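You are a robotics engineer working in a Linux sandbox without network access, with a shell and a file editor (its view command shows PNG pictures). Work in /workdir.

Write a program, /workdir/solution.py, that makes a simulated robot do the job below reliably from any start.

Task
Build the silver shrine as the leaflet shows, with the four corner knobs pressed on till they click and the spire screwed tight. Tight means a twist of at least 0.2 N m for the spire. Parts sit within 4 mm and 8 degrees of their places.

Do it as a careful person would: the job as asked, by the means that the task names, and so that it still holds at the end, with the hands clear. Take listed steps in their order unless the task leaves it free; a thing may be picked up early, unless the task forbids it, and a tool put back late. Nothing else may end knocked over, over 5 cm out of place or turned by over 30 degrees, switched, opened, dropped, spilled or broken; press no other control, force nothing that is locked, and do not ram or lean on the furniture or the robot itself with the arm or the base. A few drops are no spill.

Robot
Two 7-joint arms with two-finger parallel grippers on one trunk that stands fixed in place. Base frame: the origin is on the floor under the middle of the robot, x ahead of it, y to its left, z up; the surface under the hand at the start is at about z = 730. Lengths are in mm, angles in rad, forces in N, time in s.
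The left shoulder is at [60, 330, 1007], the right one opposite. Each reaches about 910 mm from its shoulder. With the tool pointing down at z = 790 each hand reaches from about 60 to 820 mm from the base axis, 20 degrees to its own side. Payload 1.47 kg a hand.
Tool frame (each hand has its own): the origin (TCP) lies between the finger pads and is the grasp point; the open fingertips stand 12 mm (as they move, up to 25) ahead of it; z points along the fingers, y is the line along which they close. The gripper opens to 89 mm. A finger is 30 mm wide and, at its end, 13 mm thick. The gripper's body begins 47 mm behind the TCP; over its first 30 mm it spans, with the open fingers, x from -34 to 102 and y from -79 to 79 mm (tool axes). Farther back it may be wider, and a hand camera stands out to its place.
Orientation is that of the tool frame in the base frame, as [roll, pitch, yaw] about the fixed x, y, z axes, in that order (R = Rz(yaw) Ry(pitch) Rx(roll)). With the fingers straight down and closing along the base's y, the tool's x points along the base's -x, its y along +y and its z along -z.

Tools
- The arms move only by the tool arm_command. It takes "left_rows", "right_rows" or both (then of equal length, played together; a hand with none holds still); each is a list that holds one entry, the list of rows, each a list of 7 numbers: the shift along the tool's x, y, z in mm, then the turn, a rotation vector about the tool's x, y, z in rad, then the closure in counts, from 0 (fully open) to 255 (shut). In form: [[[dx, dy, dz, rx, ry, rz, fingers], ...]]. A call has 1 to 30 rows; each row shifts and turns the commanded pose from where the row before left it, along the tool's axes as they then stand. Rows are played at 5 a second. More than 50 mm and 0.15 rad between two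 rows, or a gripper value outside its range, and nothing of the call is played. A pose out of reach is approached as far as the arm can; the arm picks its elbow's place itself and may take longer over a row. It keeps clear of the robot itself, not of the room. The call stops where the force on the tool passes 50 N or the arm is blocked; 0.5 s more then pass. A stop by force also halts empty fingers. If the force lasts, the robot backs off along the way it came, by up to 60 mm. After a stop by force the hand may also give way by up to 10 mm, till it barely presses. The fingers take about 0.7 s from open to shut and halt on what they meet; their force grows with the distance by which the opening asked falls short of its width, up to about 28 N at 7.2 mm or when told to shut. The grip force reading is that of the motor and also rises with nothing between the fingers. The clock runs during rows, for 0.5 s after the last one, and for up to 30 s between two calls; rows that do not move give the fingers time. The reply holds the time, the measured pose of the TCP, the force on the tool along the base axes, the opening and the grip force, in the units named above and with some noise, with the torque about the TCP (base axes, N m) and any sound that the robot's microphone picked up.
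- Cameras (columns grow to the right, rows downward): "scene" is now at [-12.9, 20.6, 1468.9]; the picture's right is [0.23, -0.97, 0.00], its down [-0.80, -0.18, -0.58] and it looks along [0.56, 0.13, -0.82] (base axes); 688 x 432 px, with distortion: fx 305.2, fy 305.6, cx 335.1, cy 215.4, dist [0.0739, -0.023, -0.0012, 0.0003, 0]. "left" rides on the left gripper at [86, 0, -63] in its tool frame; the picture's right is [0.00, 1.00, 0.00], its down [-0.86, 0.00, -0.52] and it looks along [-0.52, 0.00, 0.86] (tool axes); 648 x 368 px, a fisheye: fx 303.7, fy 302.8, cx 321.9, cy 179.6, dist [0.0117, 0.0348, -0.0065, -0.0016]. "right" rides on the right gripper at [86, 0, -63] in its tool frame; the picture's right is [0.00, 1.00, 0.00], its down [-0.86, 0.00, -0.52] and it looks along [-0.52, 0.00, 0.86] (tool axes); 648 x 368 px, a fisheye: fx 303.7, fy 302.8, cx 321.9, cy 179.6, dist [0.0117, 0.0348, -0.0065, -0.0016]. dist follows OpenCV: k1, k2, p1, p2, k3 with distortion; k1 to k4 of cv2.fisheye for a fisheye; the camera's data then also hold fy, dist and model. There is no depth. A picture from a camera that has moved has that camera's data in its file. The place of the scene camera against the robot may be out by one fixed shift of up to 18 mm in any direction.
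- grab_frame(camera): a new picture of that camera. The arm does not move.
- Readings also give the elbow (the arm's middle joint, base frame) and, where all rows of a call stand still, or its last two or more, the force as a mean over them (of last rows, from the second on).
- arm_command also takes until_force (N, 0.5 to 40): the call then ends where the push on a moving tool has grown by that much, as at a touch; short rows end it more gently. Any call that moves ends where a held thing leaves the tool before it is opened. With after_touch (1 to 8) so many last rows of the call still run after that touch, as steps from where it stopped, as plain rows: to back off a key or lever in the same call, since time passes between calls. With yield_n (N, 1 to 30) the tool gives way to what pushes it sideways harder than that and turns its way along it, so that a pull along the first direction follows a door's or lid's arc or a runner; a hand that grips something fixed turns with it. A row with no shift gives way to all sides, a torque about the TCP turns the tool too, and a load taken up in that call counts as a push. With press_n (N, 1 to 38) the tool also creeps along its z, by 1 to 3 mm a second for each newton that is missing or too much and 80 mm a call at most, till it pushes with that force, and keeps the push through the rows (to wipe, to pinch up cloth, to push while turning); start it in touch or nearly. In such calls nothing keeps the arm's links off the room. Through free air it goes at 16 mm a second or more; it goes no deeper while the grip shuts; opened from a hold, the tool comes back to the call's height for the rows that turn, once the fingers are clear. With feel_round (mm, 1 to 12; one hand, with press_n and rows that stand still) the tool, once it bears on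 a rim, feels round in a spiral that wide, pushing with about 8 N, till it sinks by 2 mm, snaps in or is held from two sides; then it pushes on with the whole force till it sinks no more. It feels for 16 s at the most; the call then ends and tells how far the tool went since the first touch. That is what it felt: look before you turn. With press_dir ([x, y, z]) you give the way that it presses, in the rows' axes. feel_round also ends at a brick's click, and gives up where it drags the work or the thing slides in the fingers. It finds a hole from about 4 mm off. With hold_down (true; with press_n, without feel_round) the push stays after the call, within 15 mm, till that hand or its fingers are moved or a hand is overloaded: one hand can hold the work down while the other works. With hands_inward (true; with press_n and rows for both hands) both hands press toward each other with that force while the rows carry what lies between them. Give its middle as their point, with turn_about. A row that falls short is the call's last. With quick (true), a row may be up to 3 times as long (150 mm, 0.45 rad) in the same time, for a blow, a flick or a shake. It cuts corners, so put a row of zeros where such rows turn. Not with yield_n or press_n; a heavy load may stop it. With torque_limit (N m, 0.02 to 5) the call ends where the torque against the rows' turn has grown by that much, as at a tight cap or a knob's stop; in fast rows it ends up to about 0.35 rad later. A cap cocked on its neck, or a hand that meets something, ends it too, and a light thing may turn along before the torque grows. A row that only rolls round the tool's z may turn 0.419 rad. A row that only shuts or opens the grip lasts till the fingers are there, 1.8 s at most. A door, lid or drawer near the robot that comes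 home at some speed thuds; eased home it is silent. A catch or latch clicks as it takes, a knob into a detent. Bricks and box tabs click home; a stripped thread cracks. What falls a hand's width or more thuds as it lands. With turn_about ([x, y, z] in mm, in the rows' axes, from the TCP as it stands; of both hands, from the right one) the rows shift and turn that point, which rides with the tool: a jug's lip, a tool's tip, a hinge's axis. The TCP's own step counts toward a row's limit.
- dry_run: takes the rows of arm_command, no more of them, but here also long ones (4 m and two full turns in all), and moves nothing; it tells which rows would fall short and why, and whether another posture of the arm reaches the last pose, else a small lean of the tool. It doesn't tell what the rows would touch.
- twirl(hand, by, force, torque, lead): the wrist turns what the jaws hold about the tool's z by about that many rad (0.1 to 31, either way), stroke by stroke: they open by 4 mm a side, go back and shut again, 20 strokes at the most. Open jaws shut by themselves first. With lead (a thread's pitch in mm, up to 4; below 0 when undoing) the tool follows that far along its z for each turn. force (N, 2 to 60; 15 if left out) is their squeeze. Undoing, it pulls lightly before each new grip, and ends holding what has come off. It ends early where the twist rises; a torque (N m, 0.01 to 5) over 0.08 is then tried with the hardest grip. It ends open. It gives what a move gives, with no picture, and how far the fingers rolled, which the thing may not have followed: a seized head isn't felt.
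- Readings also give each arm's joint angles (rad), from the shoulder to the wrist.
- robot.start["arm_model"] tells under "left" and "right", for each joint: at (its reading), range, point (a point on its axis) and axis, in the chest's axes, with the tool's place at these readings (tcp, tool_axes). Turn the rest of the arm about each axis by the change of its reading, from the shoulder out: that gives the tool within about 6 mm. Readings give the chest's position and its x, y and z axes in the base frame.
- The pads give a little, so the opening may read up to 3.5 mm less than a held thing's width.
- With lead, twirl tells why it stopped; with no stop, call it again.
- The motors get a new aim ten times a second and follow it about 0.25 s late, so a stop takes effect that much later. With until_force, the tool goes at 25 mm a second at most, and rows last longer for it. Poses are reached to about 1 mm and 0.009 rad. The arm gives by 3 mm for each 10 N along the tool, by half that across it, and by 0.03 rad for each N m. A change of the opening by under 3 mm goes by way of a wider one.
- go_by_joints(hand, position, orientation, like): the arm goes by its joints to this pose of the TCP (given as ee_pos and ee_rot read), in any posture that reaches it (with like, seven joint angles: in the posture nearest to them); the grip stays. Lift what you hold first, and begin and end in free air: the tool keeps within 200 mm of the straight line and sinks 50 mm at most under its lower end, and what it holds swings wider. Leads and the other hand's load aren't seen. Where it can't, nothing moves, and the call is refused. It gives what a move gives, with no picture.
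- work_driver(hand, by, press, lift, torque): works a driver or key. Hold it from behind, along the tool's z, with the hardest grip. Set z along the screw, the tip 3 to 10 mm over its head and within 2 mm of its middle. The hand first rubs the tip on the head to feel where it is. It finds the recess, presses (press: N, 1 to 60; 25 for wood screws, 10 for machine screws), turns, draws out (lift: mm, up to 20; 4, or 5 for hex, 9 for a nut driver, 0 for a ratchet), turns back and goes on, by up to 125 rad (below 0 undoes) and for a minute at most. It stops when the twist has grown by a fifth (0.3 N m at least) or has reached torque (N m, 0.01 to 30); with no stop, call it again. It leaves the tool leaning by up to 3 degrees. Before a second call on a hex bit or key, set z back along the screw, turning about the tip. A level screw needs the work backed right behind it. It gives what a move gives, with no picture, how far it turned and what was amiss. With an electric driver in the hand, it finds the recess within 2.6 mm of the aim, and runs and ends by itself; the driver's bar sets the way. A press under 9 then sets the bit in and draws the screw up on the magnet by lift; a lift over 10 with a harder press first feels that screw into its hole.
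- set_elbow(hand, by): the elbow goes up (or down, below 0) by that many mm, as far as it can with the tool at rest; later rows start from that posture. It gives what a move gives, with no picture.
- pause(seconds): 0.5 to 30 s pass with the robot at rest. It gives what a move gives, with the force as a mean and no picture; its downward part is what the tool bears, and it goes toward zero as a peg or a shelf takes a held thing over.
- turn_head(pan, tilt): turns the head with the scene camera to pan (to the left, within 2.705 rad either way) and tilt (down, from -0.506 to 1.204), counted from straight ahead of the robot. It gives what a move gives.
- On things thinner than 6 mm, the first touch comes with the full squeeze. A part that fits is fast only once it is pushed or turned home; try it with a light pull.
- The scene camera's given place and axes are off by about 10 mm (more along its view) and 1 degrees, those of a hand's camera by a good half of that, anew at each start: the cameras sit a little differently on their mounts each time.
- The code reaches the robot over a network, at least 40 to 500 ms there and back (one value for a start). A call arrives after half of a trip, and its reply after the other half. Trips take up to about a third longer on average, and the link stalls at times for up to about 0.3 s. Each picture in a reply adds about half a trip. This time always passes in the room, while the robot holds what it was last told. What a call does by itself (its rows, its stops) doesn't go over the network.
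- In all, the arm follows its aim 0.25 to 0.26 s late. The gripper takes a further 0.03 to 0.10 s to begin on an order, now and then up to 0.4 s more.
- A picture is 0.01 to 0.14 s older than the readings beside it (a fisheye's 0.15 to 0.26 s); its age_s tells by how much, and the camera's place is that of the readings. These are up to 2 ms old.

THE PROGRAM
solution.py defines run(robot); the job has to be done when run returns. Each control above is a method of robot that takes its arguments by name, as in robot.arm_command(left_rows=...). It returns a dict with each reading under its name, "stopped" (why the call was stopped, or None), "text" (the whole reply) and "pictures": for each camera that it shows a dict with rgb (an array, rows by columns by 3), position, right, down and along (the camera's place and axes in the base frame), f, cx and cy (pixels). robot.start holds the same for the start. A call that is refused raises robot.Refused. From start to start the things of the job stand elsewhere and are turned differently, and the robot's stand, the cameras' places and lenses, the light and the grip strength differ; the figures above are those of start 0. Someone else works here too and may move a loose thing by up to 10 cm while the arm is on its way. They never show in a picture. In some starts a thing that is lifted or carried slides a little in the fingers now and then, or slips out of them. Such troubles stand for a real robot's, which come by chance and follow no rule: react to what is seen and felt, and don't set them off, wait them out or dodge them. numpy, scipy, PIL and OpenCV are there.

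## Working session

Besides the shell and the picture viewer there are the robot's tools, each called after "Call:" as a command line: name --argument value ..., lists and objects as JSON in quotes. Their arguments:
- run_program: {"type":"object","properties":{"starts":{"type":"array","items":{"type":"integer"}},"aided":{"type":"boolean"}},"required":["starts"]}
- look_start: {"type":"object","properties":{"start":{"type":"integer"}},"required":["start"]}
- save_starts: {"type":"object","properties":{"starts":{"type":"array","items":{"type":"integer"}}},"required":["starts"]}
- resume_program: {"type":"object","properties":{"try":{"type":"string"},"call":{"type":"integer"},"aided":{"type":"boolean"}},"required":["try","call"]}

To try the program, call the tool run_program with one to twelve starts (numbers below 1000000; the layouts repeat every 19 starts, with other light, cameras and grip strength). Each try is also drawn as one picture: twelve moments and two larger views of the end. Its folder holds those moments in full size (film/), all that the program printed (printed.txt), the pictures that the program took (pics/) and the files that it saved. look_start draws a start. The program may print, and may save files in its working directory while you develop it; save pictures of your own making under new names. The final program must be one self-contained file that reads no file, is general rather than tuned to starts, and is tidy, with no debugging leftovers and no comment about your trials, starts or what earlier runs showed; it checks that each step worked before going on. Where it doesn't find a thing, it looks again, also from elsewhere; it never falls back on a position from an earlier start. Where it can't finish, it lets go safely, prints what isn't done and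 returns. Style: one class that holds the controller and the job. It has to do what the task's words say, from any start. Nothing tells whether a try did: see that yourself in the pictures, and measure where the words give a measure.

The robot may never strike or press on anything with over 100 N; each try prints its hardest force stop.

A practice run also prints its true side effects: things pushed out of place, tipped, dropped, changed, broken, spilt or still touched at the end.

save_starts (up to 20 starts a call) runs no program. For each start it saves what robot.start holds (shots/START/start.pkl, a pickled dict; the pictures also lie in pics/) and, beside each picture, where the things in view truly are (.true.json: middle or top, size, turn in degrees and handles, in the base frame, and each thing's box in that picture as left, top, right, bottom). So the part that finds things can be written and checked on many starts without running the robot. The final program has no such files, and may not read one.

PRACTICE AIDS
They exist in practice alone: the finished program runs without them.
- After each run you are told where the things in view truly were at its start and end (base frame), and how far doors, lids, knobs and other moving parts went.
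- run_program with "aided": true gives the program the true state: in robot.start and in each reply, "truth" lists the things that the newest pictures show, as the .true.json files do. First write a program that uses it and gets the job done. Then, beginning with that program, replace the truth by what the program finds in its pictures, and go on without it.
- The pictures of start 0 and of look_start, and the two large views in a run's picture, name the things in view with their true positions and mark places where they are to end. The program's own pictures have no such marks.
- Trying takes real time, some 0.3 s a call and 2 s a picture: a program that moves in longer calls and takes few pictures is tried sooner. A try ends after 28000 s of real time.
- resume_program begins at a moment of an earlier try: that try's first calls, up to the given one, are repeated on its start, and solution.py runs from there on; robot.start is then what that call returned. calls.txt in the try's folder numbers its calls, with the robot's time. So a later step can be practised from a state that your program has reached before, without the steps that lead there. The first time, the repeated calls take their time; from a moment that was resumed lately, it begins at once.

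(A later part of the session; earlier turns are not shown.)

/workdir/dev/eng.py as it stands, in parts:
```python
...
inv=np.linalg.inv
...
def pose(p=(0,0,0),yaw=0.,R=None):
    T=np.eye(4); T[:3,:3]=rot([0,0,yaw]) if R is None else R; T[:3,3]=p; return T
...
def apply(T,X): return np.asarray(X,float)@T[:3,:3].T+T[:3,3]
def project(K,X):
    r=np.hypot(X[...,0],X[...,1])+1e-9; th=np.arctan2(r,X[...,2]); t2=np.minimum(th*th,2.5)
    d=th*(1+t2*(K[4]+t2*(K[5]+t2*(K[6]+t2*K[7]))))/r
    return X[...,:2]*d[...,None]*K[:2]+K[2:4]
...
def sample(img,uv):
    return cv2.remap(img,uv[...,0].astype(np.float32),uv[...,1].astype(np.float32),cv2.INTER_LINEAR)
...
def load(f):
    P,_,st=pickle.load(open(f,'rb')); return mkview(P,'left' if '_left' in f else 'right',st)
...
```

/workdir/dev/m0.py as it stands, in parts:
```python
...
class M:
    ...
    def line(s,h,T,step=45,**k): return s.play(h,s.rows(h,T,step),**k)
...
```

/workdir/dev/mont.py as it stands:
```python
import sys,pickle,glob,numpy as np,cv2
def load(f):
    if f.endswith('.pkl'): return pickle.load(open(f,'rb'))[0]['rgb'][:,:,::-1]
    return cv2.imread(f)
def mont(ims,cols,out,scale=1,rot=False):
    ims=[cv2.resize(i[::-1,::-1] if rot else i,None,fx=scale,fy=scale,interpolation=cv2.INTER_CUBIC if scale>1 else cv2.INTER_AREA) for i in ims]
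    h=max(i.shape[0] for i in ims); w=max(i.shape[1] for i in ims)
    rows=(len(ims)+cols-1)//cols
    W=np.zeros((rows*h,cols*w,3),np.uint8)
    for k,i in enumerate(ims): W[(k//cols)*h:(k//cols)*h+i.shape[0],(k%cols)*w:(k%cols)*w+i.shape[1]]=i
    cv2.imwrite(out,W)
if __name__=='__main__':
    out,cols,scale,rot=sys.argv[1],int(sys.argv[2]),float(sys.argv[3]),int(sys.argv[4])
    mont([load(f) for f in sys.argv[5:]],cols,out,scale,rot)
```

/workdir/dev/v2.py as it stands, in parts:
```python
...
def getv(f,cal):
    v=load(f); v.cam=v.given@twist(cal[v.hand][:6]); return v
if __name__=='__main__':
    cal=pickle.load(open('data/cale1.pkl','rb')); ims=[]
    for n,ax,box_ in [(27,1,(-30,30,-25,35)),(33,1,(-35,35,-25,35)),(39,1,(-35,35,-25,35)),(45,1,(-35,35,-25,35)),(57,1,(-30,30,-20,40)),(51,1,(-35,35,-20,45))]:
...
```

View /tmp/a.png

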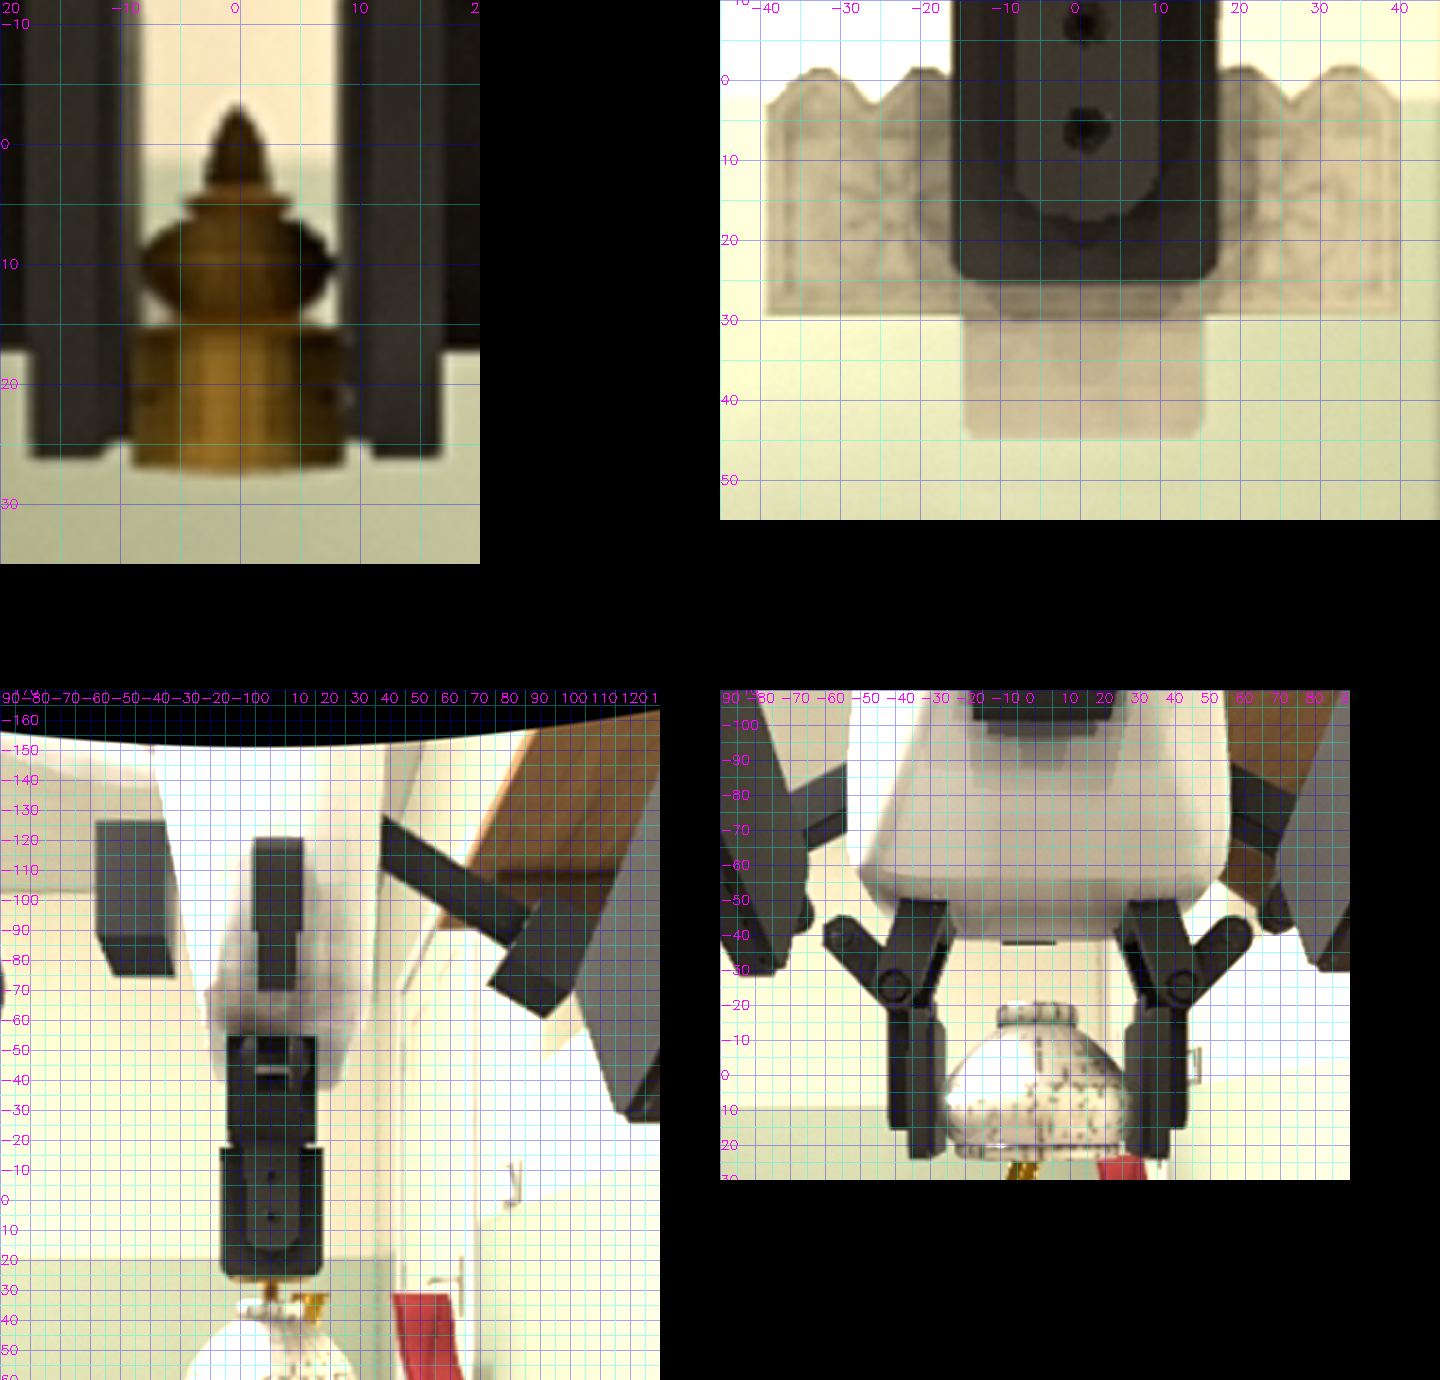

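```bash
cd /workdir && cat > dev/v4.py <<'E'
import sys; sys.path.insert(0,'dev')
from v2 import *
cal=pickle.load(open('data/cale1.pkl','rb'))
V=[getv(f,cal) for f in sorted(glob.glob('data/e1/p0[0-2]*cal.pkl'))]+[getv(f,cal) for f in sorted(glob.glob('data/15/*survey.pkl'))]
def merged(V,T,a0,a1,b0,b1,k):
    a,b=np.meshgrid(np.arange(a0,a1,1/k),np.arange(b0,b1,1/k)); X=apply(T,np.stack([a,b,0*a],-1)); S=[]
    for v in V:
        uv=project(v.K,apply(inv(v.cam),X)); c=sample(v.rgb,uv); c[sample(v.open,uv)<.9]=np.nan; S.append(c)
    im=np.clip(np.nan_to_num(np.nanmedian(S,0))*1.2,0,255).astype(np.uint8)[:,:,::-1].copy(); o=im.copy()
    for t in range(-600,600,10):
        c=(255,0,0) if t%50==0 else (255,255,0)
        cv2.line(o,(int((t-a0)*k),0),(int((t-a0)*k),9999),c,1); cv2.line(o,(0,int((t-b0)*k)),(9999,int((t-b0)*k)),c,1)
    im=cv2.addWeighted(o,.25,im,.75,0)
    for t in range(-600,600,50):
        cv2.putText(im,str(t),(int((t-a0)*k)-10,12),0,.45,(255,0,255),1); cv2.putText(im,str(t),(0,int((t-b0)*k)+4),0,.45,(255,0,255),1)
    return im
if __name__=='__main__':
    T=pose((524,67,763),np.radians(-89.7))
    cv2.imwrite('/tmp/a.png',merged(V,T,-430,340,-330,70,2.5))
    # heights by photo-consistency
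    def height(x,y,w,h,zs):
        a,b=np.meshgrid(np.arange(x-w,x+w,1.),np.arange(y-h,y+h,1.)); out=[]
        for z in zs:
            X=np.stack([a,b,0*a+z],-1); S=[]
            for v in V:
                uv=project(v.K,apply(inv(v.cam),X))
                if sample(v.open,uv).min()>.9:
                    g=np.log(sample(v.rgb,uv)[...,0]+5); g=g-cv2.GaussianBlur(g,(0,0),5); S.append(g/np.linalg.norm(g))
            out.append(np.linalg.norm(np.mean(S,0)))
        return zs[np.argmax(out)],round(max(out),2),len(S)
    zs=np.arange(715,790,.5)
    print('table',height(420,-330,40,30,zs),height(300,-330,40,30,zs),height(520,-340,40,30,zs))
    print('rim right',height(270,-255,20,10,zs),'rim left',height(400,474,30,10,zs),'back',height(574,330,8,30,zs),'front',height(215,-150,8,30,zs))
    print('side table',height(480,620,30,40,np.arange(600,850,2.)),height(500,750,40,40,np.arange(600,850,2.)))
E
python3 dev/v4.py 2>&1 | grep -v Warn
```

```text
(no output)
```

View /tmp/a.png

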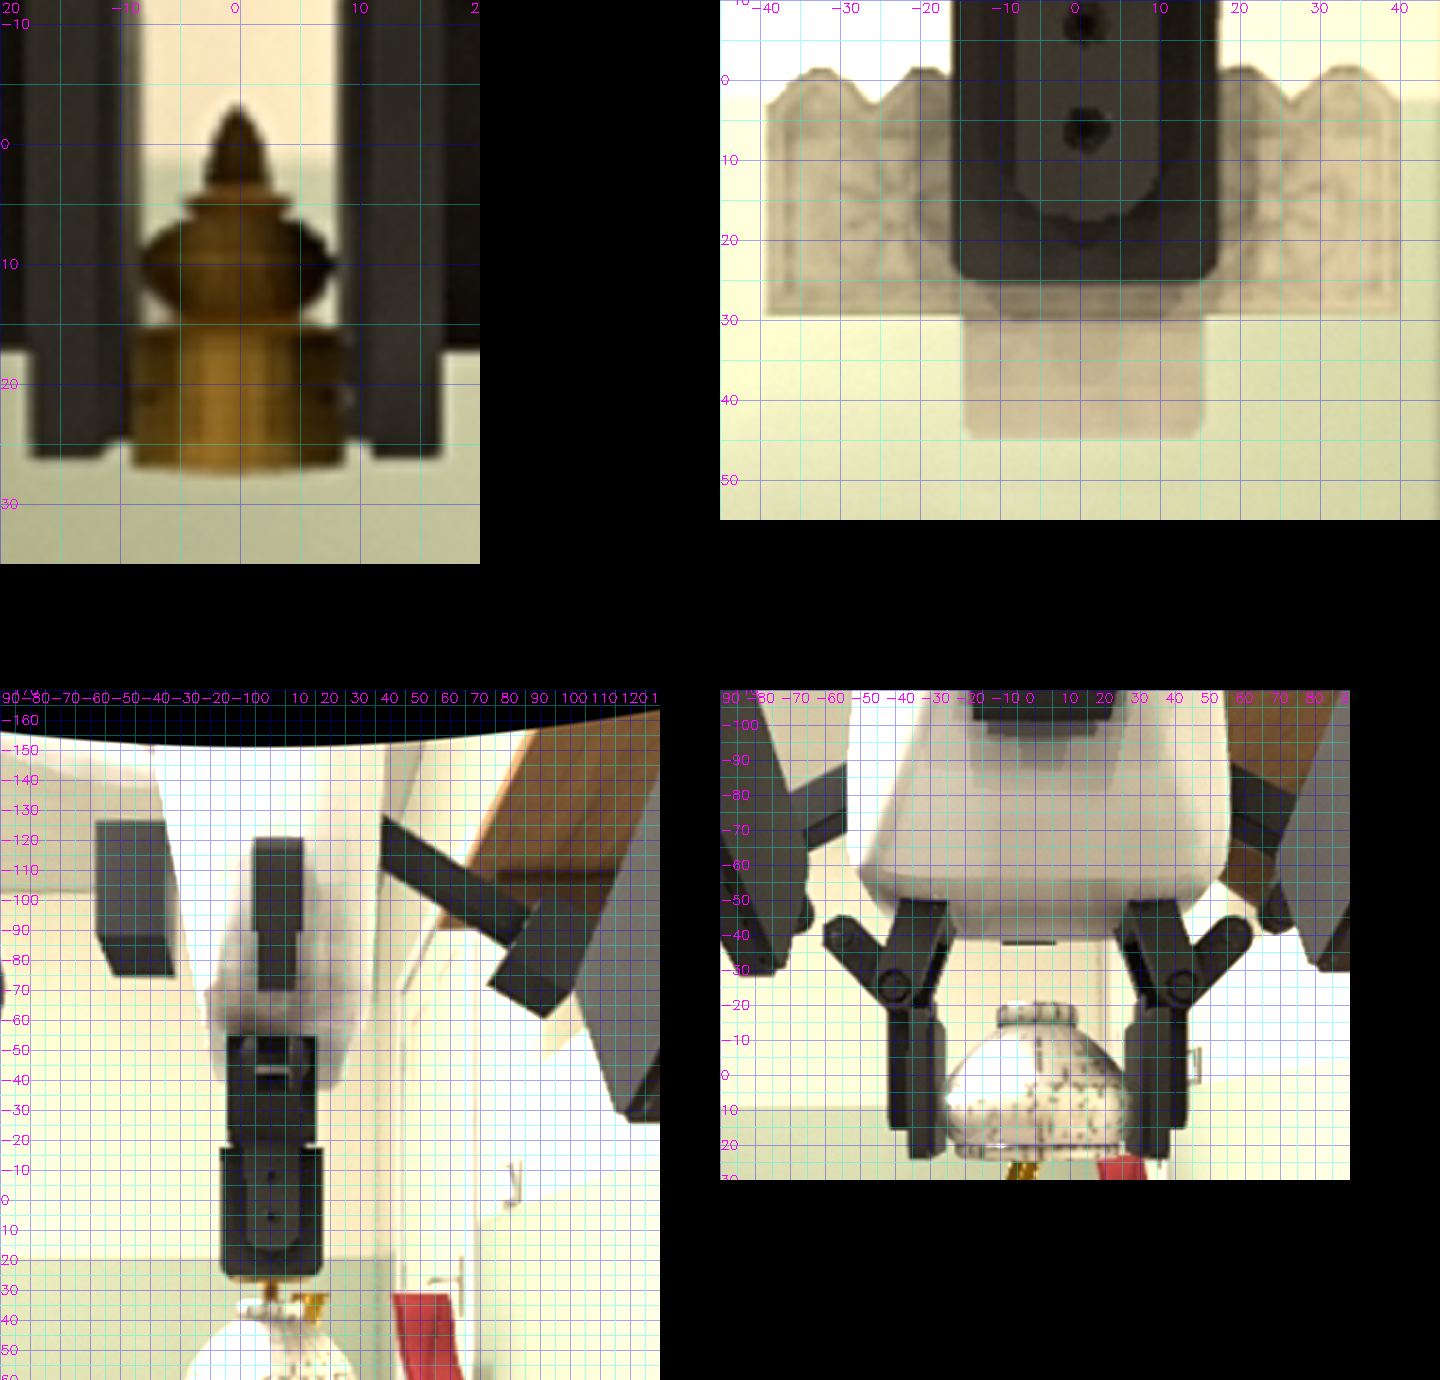

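```bash
cd /workdir && python3 - <<'E'
s=open('dev/v4.py').read()
s=s.replace("""    a,b=np.meshgrid(np.arange(a0,a1,1/k),np.arange(b0,b1,1/k)); X=apply(T,np.stack([a,b,0*a],-1)); S=[]
    for v in V:
        uv=project(v.K,apply(inv(v.cam),X)); c=sample(v.rgb,uv); c[sample(v.open,uv)<.9]=np.nan; S.append(c)
    im=np.clip(np.nan_to_num(np.nanmedian(S,0))*1.2,0,255)""","""    R=[]
    for bb in np.array_split(np.arange(b0,b1,1/k),20):
        a,b=np.meshgrid(np.arange(a0,a1,1/k),bb); X=apply(T,np.stack([a,b,0*a],-1)); S=[]
        for v in V:
            uv=project(v.K,apply(inv(v.cam),X)); c=sample(v.rgb,uv); c[sample(v.open,uv)<.9]=np.nan; S.append(c)
        R.append(np.nanmedian(S,0))
    im=np.clip(np.nan_to_num(np.vstack(R))*1.2,0,255)""")
open('dev/v4.py','w').write(s)
E
python3 dev/v4.py 2>&1 | grep -v Warn
```

```text
table (np.float64(730.5), np.float32(0.85), 6) (np.float64(729.5), np.float32(0.6), 6) (np.float64(729.5), np.float32(0.62), 7)
rim right (np.float64(744.5), np.float32(0.91), 11) rim left (np.float64(739.0), np.float32(0.88), 11) back (np.float64(743.0), np.float32(0.92), 15) front (np.float64(744.0), np.float32(0.82), 10)
side table (np.float64(798.0), np.float32(0.54), 4) (np.float64(760.0), np.float32(0.63), 3)
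```

View /tmp/a.png

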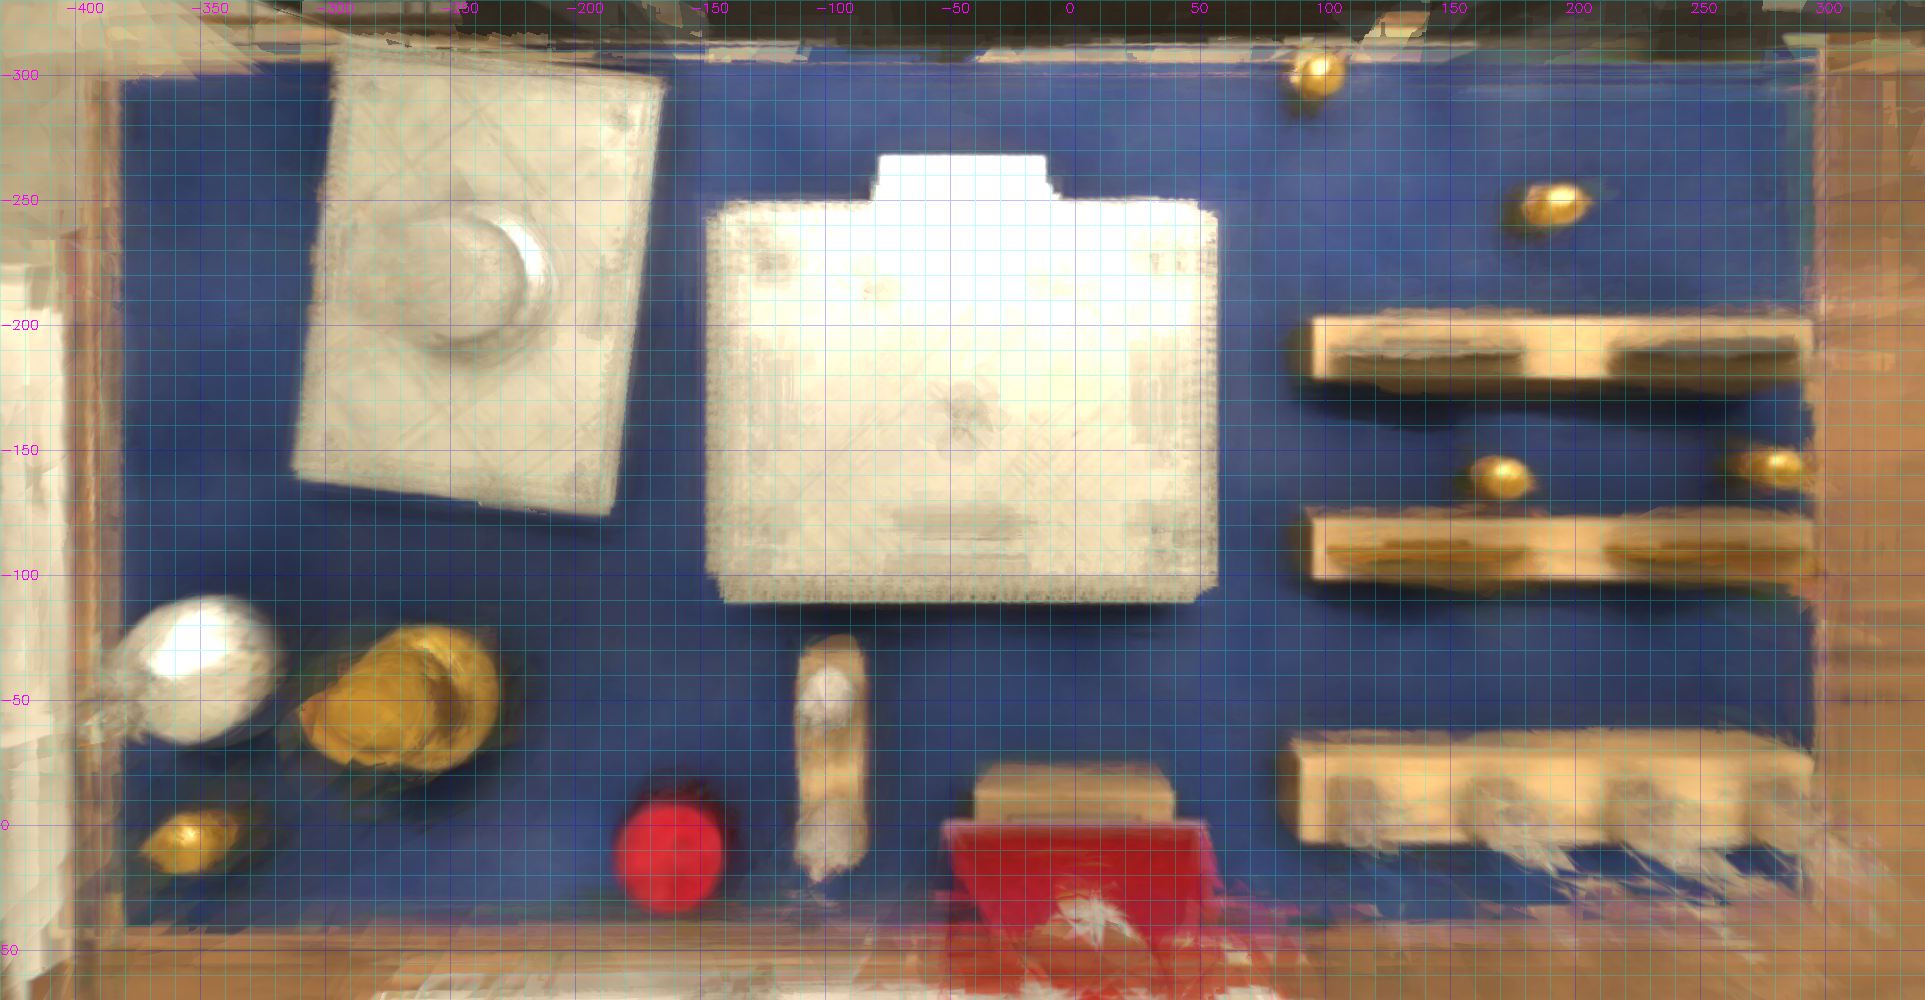

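```bash
cd /workdir; ls; ls dev runs data; cat dev/m0.py; cat dev/m1.py
```

```text
data
dev
pics
runs
shots
solution.py
start0
data:
0
1
10
11
12
13
14
15
16
17
18
2
3
4
5
6
7
8
9
cal0.pkl
cal1.pkl
cal10.pkl
cal11.pkl
cal12.pkl
cal13.pkl
cal14.pkl
cal15.pkl
cal16.pkl
cal17.pkl
cal18.pkl
cal2.pkl
cal3.pkl
cal4.pkl
cal5.pkl
cal6.pkl
cal7.pkl
cal8.pkl
cal9.pkl
cale1.pkl
e1

dev:
ba.py
base.py
cal1.py
cal2.py
cal3.py
cal4.py
col.py
e1.py
e2.py
e3.py
e4.py
e5.py
e6.py
e7.py
eng.py
k1.py
kin.py
m0.py
m1.py
map1.py
meas1.py
model15.py
mont.py
v1.py
v2.py
v3.py
v4.py

runs:
002_start2
003_start2
004_start10
005_start1
006_start0
006_start1
006_start2
006_start3
006_start4
006_start5
006_start6
006_start7
006_start8
006_start9
007_start10
007_start11
007_start12
007_start13
007_start14
007_start15
007_start16
007_start17
007_start18
008_start15
009_start15
010_start15
011_start15
012_start15
013_start15
014_start15
015_start15
016_start15
017_start15
018_start15
import numpy as np, cv2, pickle, time
from scipy.spatial.transform import Rotation
def rot(v): return cv2.Rodrigues(np.asarray(v,float))[0]
def rotvec(R): return Rotation.from_matrix(R).as_rotvec()
def pose(p=(0,0,0),yaw=0.,R=None):
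    T=np.eye(4); T[:3,:3]=rot([0,0,yaw]) if R is None else R; T[:3,3]=p; return T
def tool(p,heading,pitch=0.):
    """tool pointing down, camera side toward heading; pitch>0 makes the camera look more nearly straight down"""
    return pose(p,R=rot([0,0,heading])@np.diag([1.,-1,-1])@rot([0,pitch,0]))
def up(T,dz): T=T.copy(); T[2,3]+=dz; return T
inv=np.linalg.inv
CAM=np.array([86.,0,-63]); LOOK=np.array([-0.5165,0,0.8563])
class M:
    def __init__(s,robot):
        s.robot=robot; s.state=robot.start; s.model=robot.start['arm_model']; s.n=0
        s.chest=pose(robot.start['chest position'],R=np.array(robot.start['chest axes']).T)
        s.closure={'left':0,'right':0}
    def call(s,name,**k):
        s.state=getattr(s.robot,name)(**k); return s.state
    def tcp(s,h): return pose(s.state[h+'_ee_pos'],R=Rotation.from_euler('xyz',s.state[h+'_ee_rot']).as_matrix())
    def q(s,h): return np.array(s.state[h+'_joint angles'])
    def fk(s,h,q):
        m=s.model[h]; R=s.chest[:3,:3]; t=s.chest[:3,3]; P=[];A=[]
        for p,a,d in zip(np.array(m['point']),np.array(m['axis']),q-np.array(m['at'])):
            P.append(R@p+t); A.append(R@a)
            R=R@rot(a/np.linalg.norm(a)*d); t=P[-1]-R@p
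        return pose(R@m['tcp']+t,R=R@np.array(m['tool_axes']).T),np.array(P),np.array(A)
    def shoulder(s,h): return (s.chest@np.r_[s.model[h]['point'][0],1])[:3]
    def ik(s,h,T,q):
        lim=np.array(s.model[h]['range']); q=np.array(q,float); w=np.array([0,0,0.02,0,0,0,0])
        for it in range(30):
            F,P,A=s.fk(h,q)
            e=np.r_[(T[:3,3]-F[:3,3])/200,rotvec(T[:3,:3]@F[:3,:3].T)]
            J=np.r_[np.cross(A,F[:3,3]-P).T/200,A.T]
            over=q-np.clip(q,lim[:,0]+0.3,lim[:,1]-0.3)
            Mx=np.r_[J,np.diag(w),0.1*np.diag(over!=0),0.02*np.eye(7)]
            d=np.linalg.lstsq(Mx,np.r_[e,-w*q,-0.1*over,np.zeros(7)],rcond=None)[0]
            q+=d*min(1,0.4/np.abs(d).max())
            if np.abs(d).max()<2e-3: break
        ok=np.linalg.norm(e)<0.008 and (q>lim[:,0]+0.1).all() and (q<lim[:,1]-0.1).all() and q[3]>0.45
        return q if ok else None
    def posture(s,h,T):
        d=T[:2,3]-s.shoulder(h)[:2]; az=np.arctan2(d[1],d[0]); sg=1 if h=='right' else -1
        phi=(az-np.arctan2(T[1,0],T[0,0])+np.pi)%(2*np.pi)-np.pi
        return s.ik(h,T,[sg*az,0,0,1.9,0,1.2,sg*np.clip(phi,-2.7,2.7)])
    def rows(s,h,T,step=45):
        A=s.tcp(h); v=rotvec(A[:3,:3].T@T[:3,:3]); d=T[:3,3]-A[:3,3]
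        n=int(max(1,np.ceil(np.linalg.norm(d)/step),np.ceil(np.linalg.norm(v)/0.14)))
        return [[*map(float,(A[:3,:3]@rot(v*i/n)).T@d/n),*map(float,v/n),s.closure[h]] for i in range(n)]
    def play(s,h,rows,**k):
        for i in range(0,len(rows),30):
            r=s.call('arm_command',**{h+'_rows':[rows[i:i+30]]},**k)
            if r['stopped']: break
        return r
    def line(s,h,T,step=45,**k): return s.play(h,s.rows(h,T,step),**k)
    def rest(s,h,n=2): return s.play(h,[[0]*6+[s.closure[h]]]*n)
    def jgo(s,h,T):
        q=s.posture(h,T)
        if q is None: print('no posture',h,np.round(T[:3,3])); return False
        t=s.state['t']; q0=s.q(h)
        sag=min(s.fk(h,q0+(q-q0)*u)[0][2,3] for u in np.linspace(0,1,11))-min(T[2,3],s.tcp(h)[2,3])
        try:
            r=s.call('go_by_joints',hand=h,position=T[:3,3].tolist(),orientation=Rotation.from_matrix(T[:3,:3]).as_euler('xyz').tolist(),like=q.tolist())
        except s.robot.Refused as e:
            print('refused',h,np.round(T[:3,3]),e); return False
        pass
        return True
    def pic(s,h,name=''):
        r=s.robot.grab_frame(camera=h); P=r['pictures'][h]; s.n+=1
        pickle.dump((P,{k:v for k,v in r.items() if k!='pictures'},{k:v for k,v in s.state.items() if k!='pictures'}),open(f'p{s.n:03d}_{h}_{name}.pkl','wb'))
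        return P
    def viewpose(s,target,dist,heading,pitch):
        T=tool((0,0,0),heading,pitch); T[:3,3]=np.array(target)-T[:3,:3]@(CAM+dist*LOOK); return T
    def park(s,h):
        sg=1 if h=='left' else -1
        s.jgo(h,tool((330,sg*500,1080),-sg*np.pi/2))
def counts(w): return float(np.clip((88.8-w)/0.349,0,255))
class X(M):
    def anypost(s,h,T):
        q=s.posture(h,T)
        if q is not None: return q
        rs=np.random.RandomState(0); lim=np.array(s.model[h]['range']); best=None
        for i in range(40):
            q=s.ik(h,T,s.q(h)+rs.randn(7)*0.9)
            if q is not None:
                c=np.abs(q-s.q(h)).sum()+max(0,1050-s.fk(h,q)[1][3][2])/30
                if best is None or c<best[0]: best=(c,q)
    def jany(s,h,T):
        q=s.anypost(h,T)
        if q is None: print('no posture',h,np.round(T[:3,3])); return False
        try: s.call('go_by_joints',hand=h,position=T[:3,3].tolist(),orientation=Rotation.from_matrix(T[:3,:3]).as_euler('xyz').tolist(),like=q.tolist())
        except s.robot.Refused as e: print('refused',h,np.round(T[:3,3]),e); return False
        return True
    def grip(s,h,w):
        s.closure[h]=counts(w); s.rest(h,1); s.rest(h,1); return s.state[h+'_width']
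    def exact(s,h,T,tol=0.6):
        for i in range(4):
            s.line(h,T); A=s.tcp(h)
            if np.linalg.norm(A[:3,3]-T[:3,3])<tol: break
    def say(s,h,n):
        r=s.state; print(n,h,np.round(r[h+'_ee_pos'],1),'F',r[h+'_force'],'M',r[h+'_moment'],'w',r[h+'_width'],r[h+'_grasp_force'],'t',r['t'],r['stopped'] or '',[l for l in r['text'].split('\n') if 'ound' in l or 'click' in l or 'thud' in l])
    def choose(s,h,p,heads):
        for a in heads:
            if s.posture(h,tool(p,a)) is not None and s.posture(h,tool((p[0],p[1],1000),a)) is not None: return a
    def pick(s,h,p,a,w,name,pitch=0):
        T=tool(p,a,pitch); s.jgo(h,tool((p[0],p[1],1000),a,pitch)); s.grip(h,w)
        s.line(h,up(T,60)); s.exact(h,up(T,60)); s.pic(h,name+'-hover')
        s.line(h,T,step=15,until_force=6); s.exact(h,T); s.say(h,name+' down'); s.pic(h,name+'-at')
        s.grip(h,0); s.say(h,name+' shut'); s.pic(h,name+'-shut')
        s.line(h,up(T,30),step=10); s.say(h,name+' lifted'); s.line(h,tool((p[0],p[1],1000),a,pitch)); s.rest(h); s.pic(h,name+'-held')
    def show(s,h,name,below=20,heads=(0,np.pi/2)):
        o='left' if h=='right' else 'right'; sg=1 if o=='left' else -1
        P=np.array([430.,-sg*60,1080])
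        for k,a in enumerate(heads):
            s.jgo(h,tool(P,sg*(-np.pi/2+a)))
            if k==0:
                L=np.array([0,-sg,0.]); D=np.array([0,0,1.]); Rr=np.cross(D,L)
                Rc=np.array([Rr,D,L]).T; Rt=np.array([[0,1,0],[-0.8563,0,-0.5165],LOOK]).T
                R=Rc@Rt.T; V=pose(P-[0,0,below]-175*L-R@CAM,R=R)
                s.grip(o,88.8); s.jany(o,V)
            s.rest(o); s.pic(o,name+'-side')
        s.park(o)
def tip(w): return -29.1+np.sqrt(54.3**2-((w-18)/2)**2)
class Y(X):
    def say(s,h,n):
        r=s.state; print(n,h[0],np.round(r[h+'_ee_pos'],1),'F',r[h+'_force'],'M',r[h+'_moment'],'w',r[h+'_width'],r[h+'_grasp_force'],'t',r['t'],(r['stopped'] or '')[:70],{k:v for k,v in r.items() if 'sound' in k},[l for l in r['text'].split('\n') if 'ound' in l or 'click' in l or 'thud' in l])
    def take(s,h,p,a,w,tiph,name,wo=None):
        z=tiph+tip(w); T=tool((p[0],p[1],p[2]+z),a); s.jgo(h,tool((p[0],p[1],1050),a)); s.grip(h,wo or min(w+20,80))
        s.line(h,up(T,60)); s.exact(h,up(T,60)); s.pic(h,name+'-hover')
        s.line(h,up(T,8),step=15,until_force=6)
        if s.state['stopped']: s.say(h,name+' BLOCKED'); raise SystemExit
        s.exact(h,T); A=s.tcp(h)
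        s.grip(h,0); s.say(h,name+' shut'); s.pic(h,name+'-shut')
        s.line(h,up(T,25),step=10,until_force=12); s.say(h,name+' lifted'); s.line(h,tool((p[0],p[1],1050),a)); s.rest(h); s.pic(h,name+'-held')
        return inv(A)@np.r_[p,1],w
    def put(s,h,p,a,g,depth,name,force=5,release=True):
        o,w=g; T=tool((0,0,0),a); T[:3,3]=np.array(p)-T[:3,:3]@o[:3]
        s.jgo(h,tool((T[0,3],T[1,3],1060),a)); s.line(h,up(T,depth+30)); s.line(h,up(T,depth+5),step=10); s.exact(h,up(T,depth+5),0.5); s.rest(h); s.pic(h,name+'-over')
        s.line(h,up(T,-4),step=2,until_force=force); s.say(h,name+' in %.1f'%(s.tcp(h)[2,3]-T[2,3]))
        s.pic(h,name+'-in')
        if release: s.free(h,w)
        return T
    def free(s,h,w):
        s.grip(h,w+10); T=s.tcp(h); s.line(h,up(T,50),step=10); s.line(h,up(T,max(60,1060-T[2,3])))
```

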